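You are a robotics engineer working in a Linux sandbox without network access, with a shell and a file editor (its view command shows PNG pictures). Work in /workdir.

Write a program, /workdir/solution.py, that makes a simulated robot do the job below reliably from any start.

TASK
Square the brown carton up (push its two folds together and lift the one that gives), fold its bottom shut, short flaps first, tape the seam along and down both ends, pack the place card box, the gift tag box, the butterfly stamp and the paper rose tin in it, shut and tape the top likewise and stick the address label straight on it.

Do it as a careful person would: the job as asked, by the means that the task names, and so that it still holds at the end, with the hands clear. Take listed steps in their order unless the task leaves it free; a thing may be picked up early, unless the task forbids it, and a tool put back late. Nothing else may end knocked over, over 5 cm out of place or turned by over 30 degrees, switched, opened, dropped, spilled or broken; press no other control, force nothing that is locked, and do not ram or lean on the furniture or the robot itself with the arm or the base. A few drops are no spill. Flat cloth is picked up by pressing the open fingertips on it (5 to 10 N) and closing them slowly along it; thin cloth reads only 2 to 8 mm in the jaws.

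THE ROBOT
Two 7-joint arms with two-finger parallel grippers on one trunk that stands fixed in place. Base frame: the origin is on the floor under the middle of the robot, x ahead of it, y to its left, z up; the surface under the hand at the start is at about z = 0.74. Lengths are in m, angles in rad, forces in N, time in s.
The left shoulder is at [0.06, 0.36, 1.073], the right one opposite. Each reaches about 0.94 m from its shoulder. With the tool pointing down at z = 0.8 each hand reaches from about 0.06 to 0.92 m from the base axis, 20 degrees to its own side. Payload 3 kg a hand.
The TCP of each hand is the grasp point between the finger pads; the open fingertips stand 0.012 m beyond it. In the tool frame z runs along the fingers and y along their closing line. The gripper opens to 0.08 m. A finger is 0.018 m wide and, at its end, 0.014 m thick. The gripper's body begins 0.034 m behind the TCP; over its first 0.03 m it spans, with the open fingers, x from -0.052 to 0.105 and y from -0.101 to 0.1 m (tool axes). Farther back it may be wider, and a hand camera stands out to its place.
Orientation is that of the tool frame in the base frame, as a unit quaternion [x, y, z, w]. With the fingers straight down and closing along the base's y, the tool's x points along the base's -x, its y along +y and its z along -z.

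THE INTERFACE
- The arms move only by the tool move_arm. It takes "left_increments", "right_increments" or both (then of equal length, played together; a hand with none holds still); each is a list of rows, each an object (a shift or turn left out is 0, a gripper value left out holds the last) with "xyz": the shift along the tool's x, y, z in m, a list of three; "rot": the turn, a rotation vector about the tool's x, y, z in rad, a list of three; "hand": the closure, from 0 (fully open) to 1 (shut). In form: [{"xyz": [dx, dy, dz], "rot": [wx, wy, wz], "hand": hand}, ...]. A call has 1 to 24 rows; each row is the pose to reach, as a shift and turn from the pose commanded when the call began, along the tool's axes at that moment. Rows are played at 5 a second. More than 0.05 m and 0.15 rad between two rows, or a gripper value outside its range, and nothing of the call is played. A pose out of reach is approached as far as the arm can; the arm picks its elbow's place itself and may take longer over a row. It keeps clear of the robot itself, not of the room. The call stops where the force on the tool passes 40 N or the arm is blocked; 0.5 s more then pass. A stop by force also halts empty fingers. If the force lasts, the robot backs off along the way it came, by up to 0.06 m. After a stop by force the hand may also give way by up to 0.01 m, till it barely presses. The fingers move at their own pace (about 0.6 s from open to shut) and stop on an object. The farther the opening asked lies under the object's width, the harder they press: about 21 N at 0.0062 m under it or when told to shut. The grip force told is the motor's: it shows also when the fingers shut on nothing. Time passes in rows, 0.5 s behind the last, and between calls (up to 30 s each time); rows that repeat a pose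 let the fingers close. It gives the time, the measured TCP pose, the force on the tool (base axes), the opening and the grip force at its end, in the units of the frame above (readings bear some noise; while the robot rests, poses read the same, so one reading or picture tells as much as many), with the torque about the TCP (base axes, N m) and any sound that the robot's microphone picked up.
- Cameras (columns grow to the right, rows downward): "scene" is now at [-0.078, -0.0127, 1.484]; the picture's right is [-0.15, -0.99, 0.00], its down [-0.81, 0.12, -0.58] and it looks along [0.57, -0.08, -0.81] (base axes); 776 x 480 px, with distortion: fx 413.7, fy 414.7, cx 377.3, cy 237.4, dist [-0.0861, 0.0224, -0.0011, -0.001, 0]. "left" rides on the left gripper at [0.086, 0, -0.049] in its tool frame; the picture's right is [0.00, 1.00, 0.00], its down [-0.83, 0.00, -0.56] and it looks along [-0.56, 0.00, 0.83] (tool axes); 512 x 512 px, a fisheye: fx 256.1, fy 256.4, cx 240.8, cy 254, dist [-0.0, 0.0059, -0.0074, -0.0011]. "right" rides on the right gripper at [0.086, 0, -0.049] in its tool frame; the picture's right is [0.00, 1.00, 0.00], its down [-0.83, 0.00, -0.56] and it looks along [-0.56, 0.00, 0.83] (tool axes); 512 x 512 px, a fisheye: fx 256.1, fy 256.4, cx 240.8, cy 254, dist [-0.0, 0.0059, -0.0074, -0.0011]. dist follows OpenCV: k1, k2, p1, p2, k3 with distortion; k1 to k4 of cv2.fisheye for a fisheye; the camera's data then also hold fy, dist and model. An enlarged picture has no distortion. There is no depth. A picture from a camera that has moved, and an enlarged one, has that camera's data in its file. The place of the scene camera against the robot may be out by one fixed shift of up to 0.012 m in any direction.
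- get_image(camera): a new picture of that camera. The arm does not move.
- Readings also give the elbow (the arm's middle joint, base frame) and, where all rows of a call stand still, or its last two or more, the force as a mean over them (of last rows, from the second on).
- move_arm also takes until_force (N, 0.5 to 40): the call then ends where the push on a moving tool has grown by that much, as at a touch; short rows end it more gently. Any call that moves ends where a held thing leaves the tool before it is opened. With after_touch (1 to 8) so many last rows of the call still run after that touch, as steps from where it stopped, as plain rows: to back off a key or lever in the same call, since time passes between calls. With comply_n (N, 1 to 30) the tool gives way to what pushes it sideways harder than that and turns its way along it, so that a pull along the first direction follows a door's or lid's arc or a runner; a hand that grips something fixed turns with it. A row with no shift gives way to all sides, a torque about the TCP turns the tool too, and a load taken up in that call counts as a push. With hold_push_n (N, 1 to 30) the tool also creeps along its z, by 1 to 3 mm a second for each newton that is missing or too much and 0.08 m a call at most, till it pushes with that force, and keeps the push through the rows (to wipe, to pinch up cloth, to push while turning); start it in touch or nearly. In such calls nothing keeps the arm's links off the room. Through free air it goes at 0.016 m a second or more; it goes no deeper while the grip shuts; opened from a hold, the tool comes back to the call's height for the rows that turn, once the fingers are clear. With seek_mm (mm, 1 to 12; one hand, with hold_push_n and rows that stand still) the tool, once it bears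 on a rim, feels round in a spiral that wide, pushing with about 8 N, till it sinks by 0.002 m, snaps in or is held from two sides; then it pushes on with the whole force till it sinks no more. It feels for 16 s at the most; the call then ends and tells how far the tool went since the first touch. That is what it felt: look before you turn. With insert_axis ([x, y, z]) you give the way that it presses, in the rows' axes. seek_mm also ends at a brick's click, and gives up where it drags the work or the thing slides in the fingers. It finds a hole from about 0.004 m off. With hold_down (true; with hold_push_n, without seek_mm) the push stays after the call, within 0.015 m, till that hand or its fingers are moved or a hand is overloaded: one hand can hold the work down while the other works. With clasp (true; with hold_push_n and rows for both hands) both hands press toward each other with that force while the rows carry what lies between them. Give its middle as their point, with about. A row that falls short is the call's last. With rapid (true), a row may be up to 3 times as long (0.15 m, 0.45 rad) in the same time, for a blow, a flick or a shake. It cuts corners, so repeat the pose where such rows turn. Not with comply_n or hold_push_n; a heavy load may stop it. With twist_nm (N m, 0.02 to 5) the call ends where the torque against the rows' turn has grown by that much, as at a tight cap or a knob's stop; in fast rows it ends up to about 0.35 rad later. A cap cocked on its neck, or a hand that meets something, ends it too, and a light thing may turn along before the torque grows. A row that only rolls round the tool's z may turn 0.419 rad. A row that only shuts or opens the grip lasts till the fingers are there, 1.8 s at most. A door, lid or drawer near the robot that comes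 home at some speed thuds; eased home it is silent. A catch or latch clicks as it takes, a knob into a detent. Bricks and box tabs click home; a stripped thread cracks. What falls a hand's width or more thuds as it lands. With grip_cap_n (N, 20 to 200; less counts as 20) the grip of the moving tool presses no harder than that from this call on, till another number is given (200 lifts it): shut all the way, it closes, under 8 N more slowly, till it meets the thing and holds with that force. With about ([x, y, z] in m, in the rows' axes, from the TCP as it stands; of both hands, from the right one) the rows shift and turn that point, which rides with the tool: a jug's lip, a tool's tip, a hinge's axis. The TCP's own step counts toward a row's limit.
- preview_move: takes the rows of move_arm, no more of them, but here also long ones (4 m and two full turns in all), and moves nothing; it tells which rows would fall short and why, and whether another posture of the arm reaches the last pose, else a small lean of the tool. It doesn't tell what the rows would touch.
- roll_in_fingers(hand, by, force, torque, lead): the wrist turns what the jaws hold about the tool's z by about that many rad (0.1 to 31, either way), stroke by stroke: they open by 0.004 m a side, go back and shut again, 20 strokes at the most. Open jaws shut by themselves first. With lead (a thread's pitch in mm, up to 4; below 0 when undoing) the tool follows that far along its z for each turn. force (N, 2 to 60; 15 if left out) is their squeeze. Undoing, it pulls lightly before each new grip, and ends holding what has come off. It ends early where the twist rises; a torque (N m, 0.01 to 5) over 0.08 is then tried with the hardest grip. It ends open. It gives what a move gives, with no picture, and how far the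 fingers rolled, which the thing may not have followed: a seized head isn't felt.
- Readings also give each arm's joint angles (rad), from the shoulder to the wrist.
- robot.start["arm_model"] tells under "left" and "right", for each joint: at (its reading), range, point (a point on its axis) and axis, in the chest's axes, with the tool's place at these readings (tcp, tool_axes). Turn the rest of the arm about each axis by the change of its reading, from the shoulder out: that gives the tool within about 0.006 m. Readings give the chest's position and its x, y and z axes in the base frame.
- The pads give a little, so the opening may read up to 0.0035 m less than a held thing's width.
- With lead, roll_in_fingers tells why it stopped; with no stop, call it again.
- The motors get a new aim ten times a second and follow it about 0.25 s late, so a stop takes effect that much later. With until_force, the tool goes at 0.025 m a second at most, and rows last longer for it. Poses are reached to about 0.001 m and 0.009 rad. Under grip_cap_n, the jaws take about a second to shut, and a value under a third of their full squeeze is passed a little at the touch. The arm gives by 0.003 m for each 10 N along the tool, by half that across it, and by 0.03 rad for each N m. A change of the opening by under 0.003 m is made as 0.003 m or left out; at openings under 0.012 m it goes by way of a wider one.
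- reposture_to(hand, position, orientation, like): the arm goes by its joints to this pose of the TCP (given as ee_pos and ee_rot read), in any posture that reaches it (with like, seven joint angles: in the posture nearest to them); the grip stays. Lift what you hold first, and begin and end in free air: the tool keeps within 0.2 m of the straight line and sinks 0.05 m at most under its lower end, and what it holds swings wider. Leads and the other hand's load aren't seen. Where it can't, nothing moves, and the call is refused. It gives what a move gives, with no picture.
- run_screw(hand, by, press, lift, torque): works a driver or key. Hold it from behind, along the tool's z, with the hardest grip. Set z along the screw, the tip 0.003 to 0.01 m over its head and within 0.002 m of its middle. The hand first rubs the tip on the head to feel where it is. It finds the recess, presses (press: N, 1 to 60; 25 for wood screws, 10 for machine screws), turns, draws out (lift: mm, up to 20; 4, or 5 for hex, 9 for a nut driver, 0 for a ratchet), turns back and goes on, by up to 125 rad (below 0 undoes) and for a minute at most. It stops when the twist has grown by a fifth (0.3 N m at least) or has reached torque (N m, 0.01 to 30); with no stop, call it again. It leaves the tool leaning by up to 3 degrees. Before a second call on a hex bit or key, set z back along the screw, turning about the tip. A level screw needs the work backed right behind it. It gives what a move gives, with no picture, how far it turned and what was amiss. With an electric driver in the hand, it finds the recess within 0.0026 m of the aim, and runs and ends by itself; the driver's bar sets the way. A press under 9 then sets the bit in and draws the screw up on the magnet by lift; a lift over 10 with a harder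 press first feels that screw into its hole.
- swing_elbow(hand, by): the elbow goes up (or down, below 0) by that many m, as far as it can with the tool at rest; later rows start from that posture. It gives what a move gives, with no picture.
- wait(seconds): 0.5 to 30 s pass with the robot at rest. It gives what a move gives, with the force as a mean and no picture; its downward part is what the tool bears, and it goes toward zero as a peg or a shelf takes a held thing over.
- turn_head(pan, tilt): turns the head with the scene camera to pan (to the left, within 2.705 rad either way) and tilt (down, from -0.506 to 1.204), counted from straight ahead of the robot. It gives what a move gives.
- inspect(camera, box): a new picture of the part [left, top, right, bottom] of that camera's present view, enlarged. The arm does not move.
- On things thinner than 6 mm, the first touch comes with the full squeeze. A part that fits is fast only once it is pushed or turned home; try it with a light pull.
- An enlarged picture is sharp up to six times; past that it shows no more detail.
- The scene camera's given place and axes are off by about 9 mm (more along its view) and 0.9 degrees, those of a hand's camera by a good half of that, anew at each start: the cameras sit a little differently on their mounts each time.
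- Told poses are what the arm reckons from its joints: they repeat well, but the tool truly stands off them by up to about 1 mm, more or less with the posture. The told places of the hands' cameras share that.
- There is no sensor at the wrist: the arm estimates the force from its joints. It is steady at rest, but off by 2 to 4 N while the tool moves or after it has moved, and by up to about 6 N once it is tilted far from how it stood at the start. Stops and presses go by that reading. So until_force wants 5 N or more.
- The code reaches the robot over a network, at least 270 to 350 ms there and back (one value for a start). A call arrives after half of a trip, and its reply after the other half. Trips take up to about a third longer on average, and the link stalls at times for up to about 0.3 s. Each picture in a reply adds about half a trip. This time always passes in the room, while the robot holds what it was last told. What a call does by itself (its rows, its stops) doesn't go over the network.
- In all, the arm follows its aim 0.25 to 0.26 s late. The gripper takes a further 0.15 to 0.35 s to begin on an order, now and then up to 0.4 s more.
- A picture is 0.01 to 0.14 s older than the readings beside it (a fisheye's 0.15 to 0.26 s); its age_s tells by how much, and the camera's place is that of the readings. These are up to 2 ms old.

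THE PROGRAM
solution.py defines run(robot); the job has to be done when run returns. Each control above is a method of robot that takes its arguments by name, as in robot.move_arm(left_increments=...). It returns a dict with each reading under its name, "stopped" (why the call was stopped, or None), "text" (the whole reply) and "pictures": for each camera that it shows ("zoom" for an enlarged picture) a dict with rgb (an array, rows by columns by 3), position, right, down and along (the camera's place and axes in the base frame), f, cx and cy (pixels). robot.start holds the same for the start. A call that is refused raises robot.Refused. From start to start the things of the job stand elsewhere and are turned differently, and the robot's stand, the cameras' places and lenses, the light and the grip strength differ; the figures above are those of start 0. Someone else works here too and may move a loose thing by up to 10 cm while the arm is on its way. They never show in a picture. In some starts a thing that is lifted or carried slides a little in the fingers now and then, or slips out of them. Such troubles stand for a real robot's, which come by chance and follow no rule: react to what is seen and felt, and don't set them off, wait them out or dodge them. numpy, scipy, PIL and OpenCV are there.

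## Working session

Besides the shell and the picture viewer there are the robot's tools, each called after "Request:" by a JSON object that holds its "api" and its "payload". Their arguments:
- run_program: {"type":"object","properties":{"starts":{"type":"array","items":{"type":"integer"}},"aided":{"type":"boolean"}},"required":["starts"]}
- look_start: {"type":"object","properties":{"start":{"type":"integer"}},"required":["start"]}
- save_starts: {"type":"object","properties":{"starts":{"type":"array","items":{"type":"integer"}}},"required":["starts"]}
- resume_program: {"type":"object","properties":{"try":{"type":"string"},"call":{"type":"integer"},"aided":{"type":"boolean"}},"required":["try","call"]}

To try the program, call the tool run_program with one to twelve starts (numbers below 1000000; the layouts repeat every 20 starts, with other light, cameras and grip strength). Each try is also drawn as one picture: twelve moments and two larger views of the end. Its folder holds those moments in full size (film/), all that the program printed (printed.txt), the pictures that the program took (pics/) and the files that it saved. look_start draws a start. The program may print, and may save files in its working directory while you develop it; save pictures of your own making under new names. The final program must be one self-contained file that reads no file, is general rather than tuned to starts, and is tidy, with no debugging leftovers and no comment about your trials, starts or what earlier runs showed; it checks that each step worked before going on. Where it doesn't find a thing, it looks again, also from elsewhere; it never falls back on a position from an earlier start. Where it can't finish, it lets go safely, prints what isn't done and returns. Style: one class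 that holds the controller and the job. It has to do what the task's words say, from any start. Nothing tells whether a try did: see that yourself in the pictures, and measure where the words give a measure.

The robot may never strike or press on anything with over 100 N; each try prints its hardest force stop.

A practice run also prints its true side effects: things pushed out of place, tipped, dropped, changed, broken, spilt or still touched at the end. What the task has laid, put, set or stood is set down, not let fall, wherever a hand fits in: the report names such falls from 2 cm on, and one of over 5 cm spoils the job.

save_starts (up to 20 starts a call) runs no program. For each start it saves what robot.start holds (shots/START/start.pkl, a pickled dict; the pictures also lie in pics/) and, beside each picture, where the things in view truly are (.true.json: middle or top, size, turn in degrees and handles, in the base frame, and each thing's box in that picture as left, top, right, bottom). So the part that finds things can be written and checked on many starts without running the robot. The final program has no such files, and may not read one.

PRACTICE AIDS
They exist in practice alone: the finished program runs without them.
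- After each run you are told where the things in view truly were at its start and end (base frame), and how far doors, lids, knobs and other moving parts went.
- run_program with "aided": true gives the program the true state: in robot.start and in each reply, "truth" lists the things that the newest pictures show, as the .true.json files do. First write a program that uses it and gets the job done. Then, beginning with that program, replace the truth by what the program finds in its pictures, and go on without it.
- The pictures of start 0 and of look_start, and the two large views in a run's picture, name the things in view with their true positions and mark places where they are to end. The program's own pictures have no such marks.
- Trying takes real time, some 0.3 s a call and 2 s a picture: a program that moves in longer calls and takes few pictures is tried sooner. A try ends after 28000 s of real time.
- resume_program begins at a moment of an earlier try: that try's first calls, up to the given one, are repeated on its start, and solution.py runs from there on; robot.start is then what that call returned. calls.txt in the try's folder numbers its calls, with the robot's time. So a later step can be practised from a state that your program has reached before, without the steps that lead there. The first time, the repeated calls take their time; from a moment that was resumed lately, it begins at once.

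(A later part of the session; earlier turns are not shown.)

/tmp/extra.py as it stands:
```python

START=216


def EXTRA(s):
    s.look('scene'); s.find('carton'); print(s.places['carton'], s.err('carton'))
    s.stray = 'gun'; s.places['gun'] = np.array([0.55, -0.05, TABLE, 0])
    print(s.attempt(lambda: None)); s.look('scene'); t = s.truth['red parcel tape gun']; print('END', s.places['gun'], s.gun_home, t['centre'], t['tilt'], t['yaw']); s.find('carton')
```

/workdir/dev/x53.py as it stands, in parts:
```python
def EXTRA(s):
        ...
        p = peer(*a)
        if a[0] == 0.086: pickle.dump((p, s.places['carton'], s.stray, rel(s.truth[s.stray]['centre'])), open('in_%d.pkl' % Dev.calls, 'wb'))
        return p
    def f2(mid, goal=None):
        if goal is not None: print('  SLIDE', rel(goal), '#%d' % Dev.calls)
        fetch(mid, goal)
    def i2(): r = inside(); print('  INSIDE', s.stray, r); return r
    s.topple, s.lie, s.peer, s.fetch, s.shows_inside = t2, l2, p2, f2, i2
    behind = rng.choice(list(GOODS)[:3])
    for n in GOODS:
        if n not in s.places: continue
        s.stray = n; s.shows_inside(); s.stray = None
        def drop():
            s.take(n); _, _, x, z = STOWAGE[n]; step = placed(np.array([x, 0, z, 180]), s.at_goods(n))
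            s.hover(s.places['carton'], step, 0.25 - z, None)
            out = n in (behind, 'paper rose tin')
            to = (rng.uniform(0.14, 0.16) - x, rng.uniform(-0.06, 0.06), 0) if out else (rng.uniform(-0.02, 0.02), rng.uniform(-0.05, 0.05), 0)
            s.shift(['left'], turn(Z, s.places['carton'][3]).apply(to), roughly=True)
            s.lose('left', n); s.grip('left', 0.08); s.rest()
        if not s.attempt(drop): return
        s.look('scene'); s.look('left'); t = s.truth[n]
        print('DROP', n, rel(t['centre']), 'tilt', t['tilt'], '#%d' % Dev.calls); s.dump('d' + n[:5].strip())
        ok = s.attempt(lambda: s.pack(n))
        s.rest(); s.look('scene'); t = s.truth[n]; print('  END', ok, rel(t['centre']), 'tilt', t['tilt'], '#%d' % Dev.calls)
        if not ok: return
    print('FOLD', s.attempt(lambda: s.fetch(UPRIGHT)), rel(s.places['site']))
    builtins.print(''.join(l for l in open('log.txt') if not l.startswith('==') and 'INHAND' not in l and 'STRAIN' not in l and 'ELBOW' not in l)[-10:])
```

```bash
cd /workdir && sed -i "s/; s.dump('d' + n\[:5\].strip())//; s/behind = rng.choice(list(GOODS)\[:3\])/behind = rng.choice(['butterfly stamp', 'none', 'none'])/; /builtins.print/d" dev/x53.py && python3 tools/build.py 0 7 -x dev/x53.py
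```

```text
(no output)
```

Request:
{"api": "run_program", "payload": {"starts": [360,369,354,351,357,343], "aided": true}}

```text
start 360: the program ran to its end; ended at 814 s after 371 calls; force stops 3, the hardest at 72 N; side effects: oc tags was dropped, not set down; oc cards was dropped, not set down; place card box was let fall 24 cm into its place; picture: runs/155_start360/film.png
truly, at the start (base frame, m): brown carton middle [0.365, 0.015, 0.742], turned -88.0 degrees; place card box middle [0.489, 0.374, 0.762], turned -8.0 degrees; brown carton inside top [0.32, 0.013, 0.818], turned -88.0 degrees; gift tag box middle [0.582, 0.364, 0.76], turned -8.0 degrees; butterfly stamp middle [0.471, 0.243, 0.759], turned -3.0 degrees; paper rose tin middle [0.564, 0.23, 0.762], turned -8.0 degrees; address label middle [0.44, -0.511, 0.815], turned -108.0 degrees; brown carton back top flap middle [0.458, -0.132, 0.751], turned to 0.0 degrees (shut 90.0, open 0.0); order board middle [0.527, 0.306, 0.743], turned -8.0 degrees; brown carton front top flap middle [0.453, 0.017, 0.742], turned to 0.0 degrees (shut 90.0, open 0.0); brown carton back wall middle [0.369, -0.135, 0.751], turned to 178.0 degrees (shut 90.0, open 0.0); brown carton left top flap middle [0.448, 0.052, 0.748], turned to 0.0 degrees (shut 90.0, open 0.0); carton leaflet middle [0.714, -0.139, 0.873], turned -89.0 degrees; brown carton left wall middle [0.363, 0.05, 0.748], turned to 2.0 degrees (shut 90.0, open 0.0); brown carton back bottom flap middle [0.28, -0.138, 0.751], turned to 0.0 degrees (shut 90.0, open 0.0); red parcel tape gun middle [0.404, -0.316, 0.769], turned 3.0 degrees
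truly, at the end (base frame, m): brown carton middle [0.356, 0.064, 0.792], turned 77.0 degrees; place card box middle [0.441, 0.106, 0.763], turned 73.0 degrees; brown carton inside top [0.43, 0.047, 0.748], turned 77.0 degrees; gift tag box middle [0.411, 0.069, 0.769], turned -13.0 degrees; butterfly stamp middle [0.529, 0.32, 0.759], turned -6.0 degrees; paper rose tin middle [0.564, 0.23, 0.762], turned -8.0 degrees; address label middle [0.44, -0.511, 0.815], turned -108.0 degrees; red parcel tape gun middle [0.523, -0.333, 0.769], turned -15.0 degrees; label feeder middle [0.464, -0.519, 0.777], turned -108.0 degrees; brown carton right top flap middle [0.454, 0.149, 0.876], turned to 16.1 degrees (shut 90.0, open 0.0); order board middle [0.527, 0.306, 0.743], turned -8.0 degrees; carton leaflet middle [0.721, -0.137, 0.873], turned -88.0 degrees; brown carton right wall middle [0.456, 0.159, 0.792], turned to 87.5 degrees (shut 90.0, open 0.0); brown carton back top flap middle [0.532, 0.03, 0.871], turned to -43.2 degrees (shut 90.0, open 0.0); brown carton left top flap middle [0.407, -0.059, 0.877], turned to 1.0 degrees (shut 90.0, open 0.0)
truly, parts that move: brown carton back top flap turns from 90 (shut) to 0 (open) degrees: 0 at the start, -87.5 to 1.8 on the way, -43.2 at the end; brown carton front top flap turns from 90 (shut) to 0 (open) degrees: 0 at the start, -87.1 to 1.2 on the way, -43.4 at the end; brown carton back wall turns from 90 (shut) to 0 (open) degrees: 178 at the start, 45 to 178 on the way, 92.5 at the end; brown carton left top flap turns from 90 (shut) to 0 (open) degrees: 0 at the start, 0 to 2.7 on the way, 1 at the end; brown carton left wall turns from 90 (shut) to 0 (open) degrees: 2 at the start, 2 to 135 on the way, 87.5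 at the end; brown carton back bottom flap turns from 90 (shut) to 0 (open) degrees: 0 at the start, 0 to 90.3 on the way, 90.2 at the end; brown carton right top flap turns from 90 (shut) to 0 (open) degrees: -0 at the start, -0.5 to 17.1 on the way, 16.1 at the end; brown carton right wall turns from 90 (shut) to 0 (open) degrees: 2 at the start, 2 to 135 on the way, 87.5 at the end

start 369: the program ran to its end; ended at 1328 s after 634 calls; force stops 0; side effects: oc stamp was dropped, not set down; oc cards was dropped, not set down; oc tags was dropped, not set down; place card box was let fall 24 cm into its place; gift tag box was let fall 19 cm into its place; butterfly stamp was let fall 23 cm into its place; picture: runs/155_start369/film.png
truly, at the start (base frame, m): brown carton middle [0.539, 0.087, 0.742], turned -99.0 degrees; place card box middle [0.575, 0.316, 0.762], turned 173.0 degrees; brown carton inside top [0.495, 0.094, 0.818], turned -99.0 degrees; gift tag box middle [0.481, 0.324, 0.76], turned 173.0 degrees; butterfly stamp middle [0.591, 0.447, 0.759], turned 178.0 degrees; paper rose tin middle [0.497, 0.458, 0.762], turned 173.0 degrees; address label middle [0.521, -0.459, 0.815], turned -68.0 degrees; order board middle [0.536, 0.383, 0.743], turned 173.0 degrees; brown carton back wall middle [0.515, -0.061, 0.751], turned to 178.0 degrees (shut 90.0, open 0.0); brown carton back top flap middle [0.603, -0.075, 0.751], turned to 0.0 degrees (shut 90.0, open 0.0); brown carton back bottom flap middle [0.427, -0.047, 0.751], turned to 0.0 degrees (shut 90.0, open 0.0); brown carton left wall middle [0.545, 0.121, 0.748], turned to 2.0 degrees (shut 90.0, open 0.0); brown carton front top flap middle [0.627,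 0.073, 0.742], turned to 0.0 degrees (shut 90.0, open 0.0); brown carton front bottom flap middle [0.451, 0.101, 0.742], turned to 0.0 degrees (shut 90.0, open 0.0); brown carton left top flap middle [0.629, 0.108, 0.748], turned to 0.0 degrees (shut 90.0, open 0.0); brown carton left bottom flap middle [0.461, 0.135, 0.748], turned to 0.0 degrees (shut 90.0, open 0.0)
truly, at the end (base frame, m): brown carton middle [0.45, 0.112, 0.792], turned 74.0 degrees; place card box middle [0.51, 0.11, 0.762], turned 73.0 degrees; brown carton inside top [0.523, 0.091, 0.748], turned 74.0 degrees; gift tag box middle [0.534, 0.125, 0.793], turned 73.0 degrees; butterfly stamp middle [0.474, 0.062, 0.76], turned 163.0 degrees; paper rose tin middle [0.52, 0.008, 0.772], turned -128.0 degrees; address label middle [0.521, -0.459, 0.815], turned -68.0 degrees; brown carton right top flap middle [0.555, 0.2, 0.877], turned to 1.3 degrees (shut 90.0, open 0.0); label feeder middle [0.545, -0.449, 0.777], turned -68.0 degrees; red parcel tape gun middle [0.531, -0.268, 0.769], turned 4.0 degrees; order board middle [0.536, 0.383, 0.743], turned 173.0 degrees; brown carton right wall middle [0.555, 0.201, 0.792], turned to 87.6 degrees (shut 90.0, open 0.0); brown carton front top flap middle [0.425, 0.119, 0.871], turned to -42.7 degrees (shut 90.0, open 0.0); brown carton back top flap middle [0.624, 0.068, 0.871], turned to -43.2 degrees (shut 90.0, open 0.0); brown carton right bottom flap middle [0.546, 0.164, 0.745], turned to 89.8 degrees (shut 90.0, open 0.0); carton leaflet middle [0.796, 0.107, 0.873], turned -98.0 degrees
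truly, parts that move: brown carton back wall turns from 90 (shut) to 0 (open) degrees: 178 at the start, 45 to 178 on the way, 92.4 at the end; brown carton back top flap turns from 90 (shut) to 0 (open) degrees: 0 at the start, -86.8 to 1.7 on the way, -43.2 at the end; brown carton back bottom flap turns from 90 (shut) to 0 (open) degrees: 0 at the start, 0 to 90.3 on the way, 90 at the end; brown carton left wall turns from 90 (shut) to 0 (open) degrees: 2 at the start, 2 to 135 on the way, 87.6 at the end; brown carton front top flap turns from 90 (shut) to 0 (open) degrees: 0 at the start, -86 to 0.9 on the way, -42.7 at the end; brown carton front bottom flap turns from 90 (shut) to 0 (open) degrees: 0 at the start, -0.1 to 90.3 on the way, 90.1 at the end; brown carton left top flap turns from 90 (shut) to 0 (open) degrees: 0 at the start, 0 to 2.6 on the way, 1.2 at the end; brown carton left bottom flap turns from 90 (shut) to 0 (open) degrees: 0 at the start, 0 to 172 on the way, 89.8 at the end

start 354: the program ran to its end; ended at 1091 s after 521 calls; force stops 2, the hardest at 43 N; side effects: oc cards was dropped, not set down; oc tags was dropped, not set down; place card box was let fall 21 cm into its place; gift tag box was let fall 24 cm into its place; butterfly stamp was let fall 3 cm into its place; picture: runs/155_start354/film.png
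truly, at the start (base frame, m): brown carton middle [0.415, 0.064, 0.742], turned -66.0 degrees; place card box middle [0.416, 0.33, 0.762], turned 81.0 degrees; brown carton inside top [0.374, 0.046, 0.818], turned -66.0 degrees; gift tag box middle [0.427, 0.423, 0.76], turned 81.0 degrees; butterfly stamp middle [0.546, 0.309, 0.759], turned 86.0 degrees; paper rose tin middle [0.561, 0.402, 0.762], turned 81.0 degrees; address label middle [0.499, -0.448, 0.815], turned -82.0 degrees; brown carton back wall middle [0.475, -0.074, 0.751], turned to 178.0 degrees (shut 90.0, open 0.0); brown carton back bottom flap middle [0.393, -0.109, 0.751], turned to 0.0 degrees (shut 90.0, open 0.0); brown carton back top flap middle [0.556, -0.038, 0.751], turned to 0.0 degrees (shut 90.0, open 0.0); red parcel tape gun middle [0.486, -0.28, 0.769], turned 6.0 degrees; brown carton front bottom flap middle [0.333, 0.028, 0.742], turned to 0.0 degrees (shut 90.0, open 0.0); brown carton front top flap middle [0.496, 0.099, 0.742], turned to 0.0 degrees (shut 90.0, open 0.0); brown carton left wall middle [0.401, 0.096, 0.748], turned to 2.0 degrees (shut 90.0, open 0.0); order board middle [0.484, 0.366, 0.743], turned 81.0 degrees; brown carton left bottom flap middle [0.323, 0.062, 0.748], turned to 0.0 degrees (shut 90.0, open 0.0)
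truly, at the end (base frame, m): brown carton middle [0.431, 0.088, 0.792], turned 74.0 degrees; place card box middle [0.534, 0.069, 0.794], turned 130.0 degrees; brown carton inside top [0.505, 0.067, 0.748], turned 74.0 degrees; gift tag box middle [0.489, 0.056, 0.76], turned 41.0 degrees; butterfly stamp middle [0.469, 0.084, 0.786], turned -106.0 degrees; paper rose tin middle [0.527, 0.065, 0.86], turned -153.0 degrees; address label middle [0.499, -0.448, 0.815], turned -82.0 degrees; brown carton right top flap middle [0.536, 0.179, 0.877], turned to -1.4 degrees (shut 90.0, open 0.0); label feeder middle [0.525, -0.444, 0.777], turned -82.0 degrees; order board middle [0.484, 0.366, 0.743], turned 81.0 degrees; red parcel tape gun middle [0.506, -0.242, 0.769], turned 13.0 degrees; brown carton right wall middle [0.536, 0.178, 0.792], turned to 87.6 degrees (shut 90.0, open 0.0); brown carton back top flap middle [0.605, 0.045, 0.871], turned to -42.7 degrees (shut 90.0, open 0.0); brown carton front top flap middle [0.406, 0.095, 0.871], turned to -42.6 degrees (shut 90.0, open 0.0); brown carton right bottom flap middle [0.527, 0.14, 0.746], turned to 89.8 degrees (shut 90.0, open 0.0); brown carton left top flap middle [0.475, -0.037, 0.877], turned to 1.2 degrees (shut 90.0, open 0.0)
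truly, parts that move: brown carton back wall turns from 90 (shut) to 0 (open) degrees: 178 at the start, 46.1 to 178 on the way, 92.4 at the end; brown carton back bottom flap turns from 90 (shut) to 0 (open) degrees: 0 at the start, 0 to 90.3 on the way, 90 at the end; brown carton back top flap turns from 90 (shut) to 0 (open) degrees: 0 at the start, -88.9 to 1.8 on the way, -42.7 at the end; brown carton front bottom flap turns from 90 (shut) to 0 (open) degrees: 0 at the start, 0 to 90.3 on the way, 90.1 at the end; brown carton front top flap turns from 90 (shut) to 0 (open) degrees: 0 at the start, -86.6 to 1.5 on the way, -42.6 at the end; brown carton left wall turns from 90 (shut) to 0 (open) degrees: 2 at the start, 2 to 133.9 on the way, 87.6 at the end; brown carton left bottom flap turns from 90 (shut) to 0 (open) degrees: 0 at the start, 0 to 172 on the way, 89.8 at the end; brown carton left top flap turns from 90 (shut) to 0 (open) degrees: 0 at the start, 0 to 2.8 on the way, 1.2 at the end

start 351: the program ran to its end; ended at 831 s after 392 calls; force stops 0; side effects: oc cards was dropped, not set down; oc tags was dropped, not set down; oc stamp was dropped, not set down; place card box was let fall 24 cm into its place; gift tag box was let fall 19 cm into its place; picture: runs/155_start351/film.png
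truly, at the start (base frame, m): brown carton middle [0.634, 0.079, 0.742], turned -90.0 degrees; place card box middle [0.631, 0.295, 0.762], turned 123.0 degrees; brown carton inside top [0.589, 0.079, 0.818], turned -90.0 degrees; gift tag box middle [0.578, 0.372, 0.76], turned 123.0 degrees; butterfly stamp middle [0.742, 0.366, 0.759], turned 128.0 degrees; paper rose tin middle [0.691, 0.445, 0.762], turned 123.0 degrees; address label middle [0.632, -0.492, 0.815], turned -112.0 degrees; brown carton back bottom flap middle [0.544, -0.07, 0.751], turned to 0.0 degrees (shut 90.0, open 0.0); order board middle [0.658, 0.368, 0.743], turned 123.0 degrees; brown carton back wall middle [0.632, -0.071, 0.751], turned to 178.0 degrees (shut 90.0, open 0.0); brown carton front bottom flap middle [0.545, 0.079, 0.742], turned to 0.0 degrees (shut 90.0, open 0.0); brown carton left bottom flap middle [0.549, 0.115, 0.748], turned to 0.0 degrees (shut 90.0, open 0.0); brown carton left wall middle [0.634, 0.114, 0.748], turned to 2.0 degrees (shut 90.0, open 0.0); brown carton back top flap middle [0.721, -0.072, 0.751], turned to 0.0 degrees (shut 90.0, open 0.0); brown carton front top flap middle [0.722, 0.078, 0.742], turned to 0.0 degrees (shut 90.0, open 0.0); brown carton left top flap middle [0.719, 0.113, 0.748], turned to 0.0 degrees (shut 90.0, open 0.0)
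truly, at the end (base frame, m): brown carton middle [0.492, 0.082, 0.792], turned 75.0 degrees; place card box middle [0.578, 0.074, 0.762], turned 75.0 degrees; gift tag box middle [0.563, 0.097, 0.793], turned 75.0 degrees; butterfly stamp middle [0.565, 0.003, 0.76], turned 119.0 degrees; paper rose tin middle [0.691, 0.445, 0.762], turned 123.0 degrees; address label middle [0.632, -0.492, 0.815], turned -112.0 degrees; brown carton right top flap middle [0.595, 0.172, 0.877], turned to 0.3 degrees (shut 90.0, open 0.0); label feeder middle [0.656, -0.502, 0.777], turned -112.0 degrees; red parcel tape gun middle [0.631, -0.323, 0.769], turned -8.0 degrees; order board middle [0.658, 0.368, 0.743], turned 123.0 degrees; brown carton right wall middle [0.596, 0.173, 0.792], turned to 87.5 degrees (shut 90.0, open 0.0); brown carton front top flap middle [0.466, 0.088, 0.871], turned to -43.9 degrees (shut 90.0, open 0.0); brown carton left top flap middle [0.538, -0.043, 0.877], turned to 1.4 degrees (shut 90.0, open 0.0); brown carton back top flap middle [0.667, 0.041, 0.871], turned to -44.0 degrees (shut 90.0, open 0.0); brown carton right bottom flap middle [0.587, 0.135, 0.746], turned to 89.9 degrees (shut 90.0, open 0.0)
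truly, parts that move: brown carton back bottom flap turns from 90 (shut) to 0 (open) degrees: 0 at the start, 0 to 90.3 on the way, 90.1 at the end; brown carton back wall turns from 90 (shut) to 0 (open) degrees: 178 at the start, 45.3 to 178 on the way, 92.5 at the end; brown carton front bottom flap turns from 90 (shut) to 0 (open) degrees: 0 at the start, 0 to 90.3 on the way, 90.2 at the end; brown carton left bottom flap turns from 90 (shut) to 0 (open) degrees: 0 at the start, 0 to 169.7 on the way, 89.9 at the end; brown carton left wall turns from 90 (shut) to 0 (open) degrees: 2 at the start, 2 to 134.7 on the way, 87.5 at the end; brown carton back top flap turns from 90 (shut) to 0 (open) degrees: 0 at the start, -86 to 1 on the way, -44 at the end; brown carton front top flap turns from 90 (shut) to 0 (open) degrees: 0 at the start, -86.3 to 0.8 on the way, -43.9 at the end; brown carton left top flap turns from 90 (shut) to 0 (open) degrees: 0 at the start, 0 to 3.1 on the way, 1.4 at the end

start 357: the program ran to its end; ended at 417 s after 204 calls; force stops 0; side effects: oc gun on the floor; picture: runs/155_start357/film.png
truly, at the start (base frame, m): place card box middle [0.623, 0.389, 0.762], turned -81.0 degrees; brown carton inside top [0.486, 0.095, 0.818], turned -105.0 degrees; gift tag box middle [0.641, 0.297, 0.76], turned -81.0 degrees; butterfly stamp middle [0.493, 0.368, 0.759], turned -76.0 degrees; paper rose tin middle [0.508, 0.275, 0.762], turned -81.0 degrees; address label middle [0.572, -0.517, 0.815], turned -75.0 degrees; brown carton back wall middle [0.49, -0.062, 0.751], turned to 178.0 degrees (shut 90.0, open 0.0); brown carton back bottom flap middle [0.404, -0.039, 0.751], turned to 0.0 degrees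 (shut 90.0, open 0.0); brown carton back top flap middle [0.576, -0.085, 0.751], turned to 0.0 degrees (shut 90.0, open 0.0); order board middle [0.57, 0.333, 0.743], turned -81.0 degrees; brown carton front bottom flap middle [0.443, 0.106, 0.742], turned to 0.0 degrees (shut 90.0, open 0.0); brown carton left wall middle [0.538, 0.117, 0.748], turned to 2.0 degrees (shut 90.0, open 0.0); brown carton front top flap middle [0.614, 0.06, 0.742], turned to 0.0 degrees (shut 90.0, open 0.0); brown carton left bottom flap middle [0.456, 0.139, 0.748], turned to 0.0 degrees (shut 90.0, open 0.0); brown carton left top flap middle [0.62, 0.095, 0.748], turned to 0.0 degrees (shut 90.0, open 0.0); red parcel tape gun middle [0.526, -0.306, 0.769], turned 2.0 degrees
truly, at the end (base frame, m): brown carton middle [0.415, 0.085, 0.866], turned -105.0 degrees; place card box middle [0.623, 0.389, 0.762], turned -81.0 degrees; gift tag box middle [0.641, 0.297, 0.76], turned -81.0 degrees; butterfly stamp middle [0.493, 0.368, 0.759], turned -76.0 degrees; paper rose tin middle [0.508, 0.275, 0.762], turned -81.0 degrees; address label middle [0.572, -0.517, 0.815], turned -75.0 degrees; label feeder middle [0.597, -0.511, 0.777], turned -75.0 degrees; brown carton left wall middle [0.518, 0.169, 0.866], turned to 87.4 degrees (shut 90.0, open 0.0); brown carton left bottom flap middle [0.506, 0.133, 0.913], turned to 89.9 degrees (shut 90.0, open 0.0); order board middle [0.57, 0.333, 0.743], turned -81.0 degrees; brown carton front bottom flap middle [0.444, 0.077, 0.94], turned to 53.2 degrees (shut 90.0, open 0.0); brown carton left top flap middle [0.518, 0.169, 0.782], turned to 0.0 degrees (shut 90.0, open 0.0); brown carton back bottom flap middle [0.532, 0.046, 0.94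], turned to 53.2 degrees (shut 90.0, open 0.0); brown carton back wall middle [0.561, 0.038, 0.866], turned to 92.6 degrees (shut 90.0, open 0.0); brown carton right wall middle [0.458, -0.046, 0.866], turned to 87.4 degrees (shut 90.0, open 0.0); brown carton right bottom flap middle [0.47, -0.01, 0.913], turned to 90.1 degrees (shut 90.0, open 0.0)
truly, parts that move: brown carton back wall turns from 90 (shut) to 0 (open) degrees: 178 at the start, 45.5 to 178 on the way, 92.6 at the end; brown carton back bottom flap turns from 90 (shut) to 0 (open) degrees: 0 at the start, -1.4 to 90.4 on the way, 53.2 at the end; brown carton back top flap turns from 90 (shut) to 0 (open) degrees: 0 at the start, 0 to 1.3 on the way, 1.1 at the end; brown carton front bottom flap turns from 90 (shut) to 0 (open) degrees: 0 at the start, -1.5 to 90.4 on the way, 53.2 at the end; brown carton left wall turns from 90 (shut) to 0 (open) degrees: 2 at the start, 2 to 134.5 on the way, 87.4 at the end; brown carton front top flap turns from 90 (shut) to 0 (open) degrees: 0 at the start, 0 to 0.7 on the way, 0.7 at the end; brown carton left bottom flap turns from 90 (shut) to 0 (open) degrees: 0 at the start, 0 to 167.9 on the way, 89.9 at the end; brown carton left top flap turns from 90 (shut) to 0 (open) degrees: 0 at the start, 0 to 0 on the way, 0 at the end

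start 343: the program ran to its end; ended at 1121 s after 524 calls; force stops 0; side effects: oc cards was dropped, not set down; oc tags was dropped, not set down; oc stamp was dropped, not set down; place card box was let fall 24 cm into its place; gift tag box was let fall 24 cm into its place; butterfly stamp was let fall 21 cm into its place; picture: runs/155_start343/film.png
truly, at the start (base frame, m): brown carton middle [0.606, 0.066, 0.742], turned -86.0 degrees; place card box middle [0.649, 0.363, 0.762], turned 68.0 degrees; brown carton inside top [0.562, 0.063, 0.818], turned -86.0 degrees; gift tag box middle [0.681, 0.451, 0.76], turned 68.0 degrees; butterfly stamp middle [0.771, 0.313, 0.759], turned 73.0 degrees; paper rose tin middle [0.806, 0.401, 0.762], turned 68.0 degrees; address label middle [0.58, -0.53, 0.815], turned -54.0 degrees; brown carton back wall middle [0.616, -0.083, 0.751], turned to 178.0 degrees (shut 90.0, open 0.0); brown carton back top flap middle [0.705, -0.078, 0.751], turned to 0.0 degrees (shut 90.0, open 0.0); red parcel tape gun middle [0.657, -0.336, 0.769], turned 0.0 degrees; brown carton right bottom flap middle [0.534, -0.124, 0.744], turned to -0.0 degrees (shut 90.0, open 0.0); brown carton back bottom flap middle [0.528, -0.089, 0.751], turned to 0.0 degrees (shut 90.0, open 0.0); carton leaflet middle [0.912, -0.005, 0.873], turned -79.0 degrees; brown carton front top flap middle [0.695, 0.072, 0.742], turned to 0.0 degrees (shut 90.0, open 0.0); brown carton front bottom flap middle [0.518, 0.06, 0.742], turned to 0.0 degrees (shut 90.0, open 0.0); brown carton left wall middle [0.604, 0.101, 0.748], turned to 2.0 degrees (shut 90.0, open 0.0)
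truly, at the end (base frame, m): brown carton middle [0.489, 0.077, 0.792], turned 72.0 degrees; place card box middle [0.541, 0.056, 0.761], turned 72.0 degrees; gift tag box middle [0.533, -0.019, 0.761], turned -106.0 degrees; butterfly stamp middle [0.516, 0.062, 0.79], turned -16.0 degrees; paper rose tin middle [0.669, -0.15, 0.765], turned 32.0 degrees; address label middle [0.58, -0.53, 0.815], turned -54.0 degrees; brown carton right top flap middle [0.598, 0.162, 0.877], turned to 0.8 degrees (shut 90.0, open 0.0); label feeder middle [0.601, -0.514, 0.777], turned -54.0 degrees; red parcel tape gun middle [0.654, -0.31, 0.769], turned 2.0 degrees; order board middle [0.724, 0.383, 0.743], turned 68.0 degrees; brown carton right wall middle [0.598, 0.163, 0.792], turned to 87.6 degrees (shut 90.0, open 0.0); brown carton front top flap middle [0.464, 0.086, 0.871], turned to -43.6 degrees (shut 90.0, open 0.0); brown carton left top flap middle [0.529, -0.049, 0.877], turned to 1.4 degrees (shut 90.0, open 0.0); brown carton back top flap middle [0.662, 0.027, 0.871], turned to -43.2 degrees (shut 90.0, open 0.0); brown carton right bottom flap middle [0.588, 0.126, 0.746], turned to 89.9 degrees (shut 90.0, open 0.0)
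truly, parts that move: brown carton back wall turns from 90 (shut) to 0 (open) degrees: 178 at the start, 45.4 to 178 on the way, 92.4 at the end; brown carton back top flap turns from 90 (shut) to 0 (open) degrees: 0 at the start, -85.2 to 1.4 on the way, -43.2 at the end; brown carton right bottom flap turns from 90 (shut) to 0 (open) degrees: -0 at the start, -0 to 165.5 on the way, 89.9 at the end; brown carton back bottom flap turns from 90 (shut) to 0 (open) degrees: 0 at the start, -1.4 to 90.3 on the way, 90 at the end; brown carton front top flap turns from 90 (shut) to 0 (open) degrees: 0 at the start, -86.4 to 1.3 on the way, -43.6 at the end; brown carton front bottom flap turns from 90 (shut) to 0 (open) degrees: 0 at the start, -1.5 to 90.3 on the way, 90.2 at the end; brown carton left wall turns from 90 (shut) to 0 (open) degrees: 2 at the start, 2 to 134.6 on the way, 87.6 at the end; brown carton right wall turns from 90 (shut) to 0 (open) degrees: 2 at the start, 2 to 89.2 on the way, 87.6 at the end
```

```bash
cd /workdir; for d in runs/155_*; do echo "### $d"; sed -n '/^== 7/,$p' $d/log.txt | grep -v "INHAND\|ELBOW\|PEAK\|^== 7\|TROUBLE left\|TROUBLE right" | cut -c1-170; done
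```

```text
### runs/155_start343
  INSIDE place card box False
  #286 STOP stopped in row 6 (left hand): the held thing left the tool; the commanded pose is now the measured one ['attempt', 'drop', 'hover', 'move']
TROUBLE at call 286 t 637 ['drop:2112', 'hover:1044', 'move:375', 'check_loads:396']
Trouble: the place card box slipped out of the left hand.
  INSIDE place card box False
  LIE tipped place card box [0.38 0.41 0.38] [-12. 154.   0.] #298
  #300 see butterfly stamp False score 0.51 moved [0. 0. 0.] err butter 0.7 -1.2 0.8
  #300 see paper rose tin False score 0.48 moved [0. 0. 0.] err paper  1.5 -0.7 0.0
  #300 see gift tag box False score 0.31 moved [0. 0. 0.] err gift t 0.2 -0.9 0.9
  LIE place card box [0.78 0.48 0.43] [ -9. 154.   0.] #300
  #314 see butterfly stamp False score 0.54 moved [0. 0. 0.] err butter 0.7 -1.2 0.8
DROP place card box [-22. -11.  21.] tilt 4 #332
  INSIDE place card box True
  END True [-22. -11.  21.] tilt 4 #338
  INSIDE gift tag box False
DROP gift tag box [ -6. -85.  21.] tilt 180 #357
  INSIDE gift tag box True
  END True [ -6. -85.  21.] tilt 180 #363
  INSIDE butterfly stamp False
DROP butterfly stamp [-46. -12.  50.] tilt 4 #382
  INSIDE butterfly stamp True
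  END True [-46. -12.  50.] tilt 4 #388
  INSIDE paper rose tin False
DROP paper rose tin [111. -56.  25.] tilt 85 #407
  LIE tipped paper rose tin [0.03 0.03] [ 6. -5.  0.] #410
  LIE tipped paper rose tin [0.01 0.09] [-52. -14.   0.] #412
  LIE paper rose tin [0.51 0.34] [111. -56.   0.] #415
  SLIDE [-60. 108.   0.] #415
  LIE tipped paper rose tin [0.48 0.69] [ 165. -167.    0.] #436
  TOPPLE tipped paper rose tin 0 [ 165. -167.    0.] #436
  LIE tipped paper rose tin [0.47 0.65] [ 176. -167.    0.] #444
  TOPPLE tipped paper rose tin 1 [ 176. -167.    0.] #444
  LIE paper rose tin [0.71 0.29] [ 159. -249.    0.] #464
  #473 STOP stopped in row 5 (left hand): the held thing left the tool; the commanded pose is now the measured one ['approach', 'hover', 'rise', 'move']
TROUBLE at call 473 t 1003 ['<lambda>:2120', 'pack:1667', 'approach:1051', 'hover:1040', 'rise:522', 'move:375', 'check_loads:396']
Trouble: the paper rose tin slipped out of the left hand.
  LIE paper rose tin [0.55 0.48] [ 212. -274.    0.] #482
  LIE paper rose tin [0.63 0.44] [ 213. -277.    0.] #484
TROUBLE at call 508 t 1083 ['<lambda>:2120', 'pack:1666', 'take:1646', 'grasp:1339', 'play:1033', 'move:383']
Trouble: the left hand fell short of its pose.
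  #514 STRAIN sight left 9.00 -> 9.00 (best 9.00) [-1.6  0.6  1.7  2.  -0.6  1.2  0.4]
TROUBLE at call 515 t 1102 ['<lambda>:2120', 'pack:1666', 'take:1645', 'grippable:1361', 'bear_on:1381', 'sight:1325', 'hover:1044', 'move:383']
Trouble: the left hand fell short of its pose.
  END False [ 147. -168.   25.] tilt 85 #524
### runs/155_start351
  INSIDE place card box False
DROP place card box [ 5. 11. 22.] tilt 4 #288
  INSIDE place card box True
  END True [ 5. 11. 22.] tilt 4 #294
  INSIDE gift tag box False
DROP gift tag box [-15.  29.  53.] tilt 4 #313
  INSIDE gift tag box True
  END True [-15.  29.  53.] tilt 4 #319
  INSIDE butterfly stamp True
DROP butterfly stamp [ 11. -61.  20.] tilt 180 #338
  INSIDE butterfly stamp False
  LIE tipped butterfly stamp [0.43 0.68] [ 372. -110.    0.] #344
  LIE tipped butterfly stamp [0.27 0.41] [317. 135.   0.] #346
  LIE tipped butterfly stamp [0.36 0.49] [299.  97.   0.] #349
TROUBLE at call 349 t 753 ['find_stray:736', 'find_good:1767']
Trouble: the butterfly stamp is neither in the carton nor to be seen around it.
  INSIDE butterfly stamp False
  LIE tipped butterfly stamp [0.4  0.66] [ 372. -111.    0.] #361
  LIE tipped butterfly stamp [0.26 0.43] [317. 135.   0.] #363
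  LIE tipped butterfly stamp [0.35 0.49] [300.  96.   0.] #366
TROUBLE at call 366 t 784 ['find_stray:736', 'find_good:1767']
Trouble: the butterfly stamp is neither in the carton nor to be seen around it.
  INSIDE butterfly stamp False
  LIE tipped butterfly stamp [0.41 0.68] [ 371. -110.    0.] #378
  LIE tipped butterfly stamp [0.31 0.43] [316. 136.   0.] #380
  LIE tipped butterfly stamp [0.35 0.49] [300.  96.   0.] #383
TROUBLE at call 383 t 815 ['find_stray:736', 'find_good:1767']
Trouble: the butterfly stamp is neither in the carton nor to be seen around it.
  END False [ 11. -61.  20.] tilt 180 #392
### runs/155_start354
  INSIDE place card box False
DROP place card box [32. 16. 56.] tilt 112 #300
  INSIDE place card box True
  END True [32. 16. 56.] tilt 112 #305
  INSIDE gift tag box False
DROP gift tag box [-14. -20.  20.] tilt 3 #323
  INSIDE gift tag box True
  END True [-14. -20.  20.] tilt 3 #329
  INSIDE butterfly stamp False
DROP butterfly stamp [118.  67.  13.] tilt 0 #348
  LIE tipped butterfly stamp [0.37 0.58] [225. -99.   0.] #351
  LIE tipped butterfly stamp [0.35 0.41] [212. 156.   0.] #353
  LIE butterfly stamp [0.69 0.49] [119.  67.   0.] #356
  SLIDE [-129.   17.    0.] #356
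  LIE butterfly stamp [0.77 0.41] [245.  49.   0.] #377
  #382 STOP stopped in row 2 (left hand): the arm was blocked (forearm on something outside); the commanded pose is now the measured ['take', 'grasp', 'play', 'move']
TROUBLE at call 382 t 811 ['<lambda>:2120', 'pack:1666', 'take:1646', 'grasp:1338', 'play:1033', 'move:383']
Trouble: stopped in row 2 (left hand): the arm was blocked (forearm on something outside); the commanded pose is now the measured one.
  #392 STOP stopped in row 2 (left hand): the arm was blocked (forearm on something outside); the commanded pose is now the measured ['take', 'grasp', 'play', 'move']
TROUBLE at call 392 t 835 ['<lambda>:2120', 'pack:1666', 'take:1646', 'grasp:1338', 'play:1033', 'move:383']
Trouble: stopped in row 2 (left hand): the arm was blocked (forearm on something outside); the commanded pose is now the measured one.
  #410 MOVED carton [11.3 37.1  2. ] err carton -1.2 1.6 0.0 ['attempt', '<lambda>', 'pack', 'approach']
  #413 MOVED carton [11.  37.1  1.9] err carton -1.5 1.6 -0.1 ['<lambda>', 'pack', 'approach', 'find']
  END True [-37.   2.  46.] tilt 3 #425
  INSIDE paper rose tin False
DROP paper rose tin [199. -35.  16.] tilt 180 #444
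  LIE tipped paper rose tin [0.12 0.13] [30.  2.  0.] #447
  LIE tipped paper rose tin [0.03 0.1 ] [ 119. -312.    0.] #449
  LIE paper rose tin [0.84 0.43] [200. -34.   0.] #452
  LIE paper rose tin [0.8  0.45] [198. -35.   0.] #455
TROUBLE at call 469 t 983 ['<lambda>:2120', 'pack:1667', 'set_down:1654', 'move:383']
Trouble: stopped in row 8 (left hand): the force on the tool passed its limit at 42 N (the readings are from after the stop); the commanded pose is now the measured one.
  END True [ 23.  -1. 120.] tilt 180 #503
FOLD True [0. 0. 0.]
### runs/155_start357
### runs/155_start360
  INSIDE place card box False
DROP place card box [-1. 27. 22.] tilt 6 #308
  INSIDE place card box True
  END True [-1. 27. 22.] tilt 6 #313
  INSIDE gift tag box False
DROP gift tag box [-18. -37.  21.] tilt 0 #331
  INSIDE gift tag box True
  END True [-18. -37.  21.] tilt 0 #336
  INSIDE butterfly stamp False
  #344 MOVED butterfly stamp [-100.8 -114.4  -68.7] err butter -158.7 -191.6 24.0 ['attempt', 'drop', 'take', 'grasp']
  #348 see butterfly stamp False score 0.34 moved [0. 0. 0.] err butter -158.7 -191.6 24.0
  #350 STOP stopped in row 17 (left hand): the force on the tool passed its limit at 40 N (the readings are from after the stop); th ['bear_on', 'sight', 'hover', 'move']
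TROUBLE at call 350 t 769 ['drop:2111', 'take:1645', 'grippable:1361', 'bear_on:1381', 'sight:1325', 'hover:1044', 'move:383']
Trouble: stopped in row 17 (left hand): the force on the tool passed its limit at 40 N (the readings are from after the stop); the commanded pose is now the measured one.
  #357 STOP stopped in row 17 (left hand): the force on the tool passed its limit at 40 N (the readings are from after the stop); th ['bear_on', 'sight', 'hover', 'move']
TROUBLE at call 357 t 784 ['drop:2111', 'take:1645', 'grippable:1361', 'bear_on:1381', 'sight:1325', 'hover:1044', 'move:383']
Trouble: stopped in row 17 (left hand): the force on the tool passed its limit at 40 N (the readings are from after the stop); the commanded pose is now the measured one.
  #365 STOP stopped in row 6 (left hand): the force on the tool passed its limit at 72 N (the readings are from after the stop); the ['bear_on', 'sight', 'hover', 'move']
TROUBLE at call 365 t 802 ['drop:2111', 'take:1645', 'grippable:1361', 'bear_on:1381', 'sight:1325', 'hover:1044', 'move:383']
Trouble: stopped in row 6 (left hand): the force on the tool passed its limit at 72 N (the readings are from after the stop); the commanded pose is now the measured one.
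### runs/155_start369
  INSIDE place card box False
DROP place card box [-19.  10.  22.] tilt 4 #305
  INSIDE place card box True
  END True [-19.  10.  22.] tilt 4 #310
  INSIDE gift tag box False
DROP gift tag box [-1. 33. 53.] tilt 4 #328
  INSIDE gift tag box True
  END True [-1. 33. 53.] tilt 4 #334
  INSIDE butterfly stamp False
DROP butterfly stamp [-40. -46.  20.] tilt 0 #352
  INSIDE butterfly stamp True
  END True [-40. -46.  20.] tilt 0 #358
  INSIDE paper rose tin False
DROP paper rose tin [102.  25.  29.] tilt 115 #377
  LIE paper rose tin [0.31 0.26] [ 162. -332.    0.] #380
  LIE tipped paper rose tin [0.07 0.2 ] [ 156. -325.    0.] #382
  LIE paper rose tin [0.39 0.38] [92. 21.  0.] #385
  SLIDE [-80. -11.   0.] #385
  LIE tipped paper rose tin [0.42 0.71] [168.  16.   0.] #406
  TOPPLE tipped paper rose tin 0 [168.  16.   0.] #406
  LIE tipped paper rose tin [0.4  0.45] [166.  12.   0.] #421
  TOPPLE tipped paper rose tin 1 [166.  12.   0.] #421
  LIE tipped paper rose tin [0.35 0.42] [159.  38.   0.] #435
  TOPPLE tipped paper rose tin 2 [159.  38.   0.] #435
  #439 MOVED tipped paper rose tin [ 18.4  -7.5 -13. ] err  ['topple', 'grippable', 'bear_on', 'sight']
  LIE tipped paper rose tin [0.38 0.44] [168.  29.   0.] #444
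  TOPPLE tipped paper rose tin 3 [168.  29.   0.] #444
  LIE tipped paper rose tin [0.35 0.39] [180.  79.   0.] #458
  TOPPLE tipped paper rose tin 4 [180.  79.   0.] #458
  #462 MOVED tipped paper rose tin [  3.2  -7.1 -95.3] err  ['topple', 'grippable', 'bear_on', 'sight']
  LIE paper rose tin [0.49 0.32] [176.  73.   0.] #467
  #472 STOP stopped in row 17 (left hand): the force on the tool changed by as much as was asked; the commanded pose now lies on the ['grippable', 'bear_on', 'play', 'mov
  #480 see paper rose tin False score 0.45 moved [0. 0. 0.] err paper  17.0 9.6 0.0
  #483 MOVED paper rose tin [-20.  -15.3   0. ] err paper  -3.0 -5.7 0.0 ['take', 'grippable', 'bear_on', 'sight']
  #486 see paper rose tin False score 0.48 moved [0. 0. 0.] err paper  -3.0 -5.7 0.0
  #491 STOP stopped in row 17 (left hand): the force on the tool changed by as much as was asked; the commanded pose now lies on the ['grippable', 'bear_on', 'play', 'mov
  #498 see paper rose tin False score 0.44 moved [0. 0. 0.] err paper  8.0 -8.7 0.0
  #502 STOP stopped in row 17 (left hand): the force on the tool changed by as much as was asked; the commanded pose now lies on the ['grippable', 'bear_on', 'play', 'mov
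  #509 see paper rose tin False score 0.35 moved [0. 0. 0.] err paper  24.0 98.3 0.0
  #512 MOVED paper rose tin [ -18.9 -104.4    0. ] err paper  5.1 -6.1 0.0 ['pack', 'take', 'grasp', 'sight']
  #515 see paper rose tin False score 0.50 moved [0. 0. 0.] err paper  5.1 -6.1 0.0
  #519 STOP stopped in row 17 (left hand): the force on the tool changed by as much as was asked; the commanded pose now lies on the ['grippable', 'bear_on', 'play', 'mov
  #527 see paper rose tin False score 0.40 moved [0. 0. 0.] err paper  18.1 75.9 0.0
TROUBLE at call 527 t 1123 ['<lambda>:2120', 'pack:1666', 'take:1650']
Trouble: the paper rose tin could not be gripped.
  #561 MOVED paper rose tin [-13.1 -78.7   0. ] err paper  5.0 -2.8 0.0 ['pack', 'take', 'grasp', 'sight']
  #564 see paper rose tin False score 0.51 moved [0. 0. 0.] err paper  5.0 -2.8 0.0
  #568 STOP stopped in row 17 (left hand): the force on the tool changed by as much as was asked; the commanded pose now lies on the ['grippable', 'bear_on', 'play', 'mov
  #575 see paper rose tin False score 0.39 moved [0. 0. 0.] err paper  18.0 65.2 0.0
  #578 MOVED paper rose tin [-13.5 -66.3   0. ] err paper  4.5 -1.1 0.0 ['pack', 'take', 'grasp', 'sight']
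  #581 see paper rose tin False score 0.53 moved [0. 0. 0.] err paper  4.5 -1.1 0.0
TROUBLE at call 594 t 1255 ['<lambda>:2120', 'pack:1666', 'take:1645', 'grippable:1361', 'bear_on:1384', 'press:416']
Trouble: the left hand found nothing to press on.
  #602 MOVED paper rose tin [-2.7 64.7  0. ] err paper  1.9 -2.6 0.0 ['take', 'grippable', 'bear_on', 'sight']
  #605 see paper rose tin False score 0.49 moved [0. 0. 0.] err paper  1.9 -2.6 0.0
  END True [ 18. -85.  32.] tilt 85 #634
FOLD True [0. 0. 0.]
```

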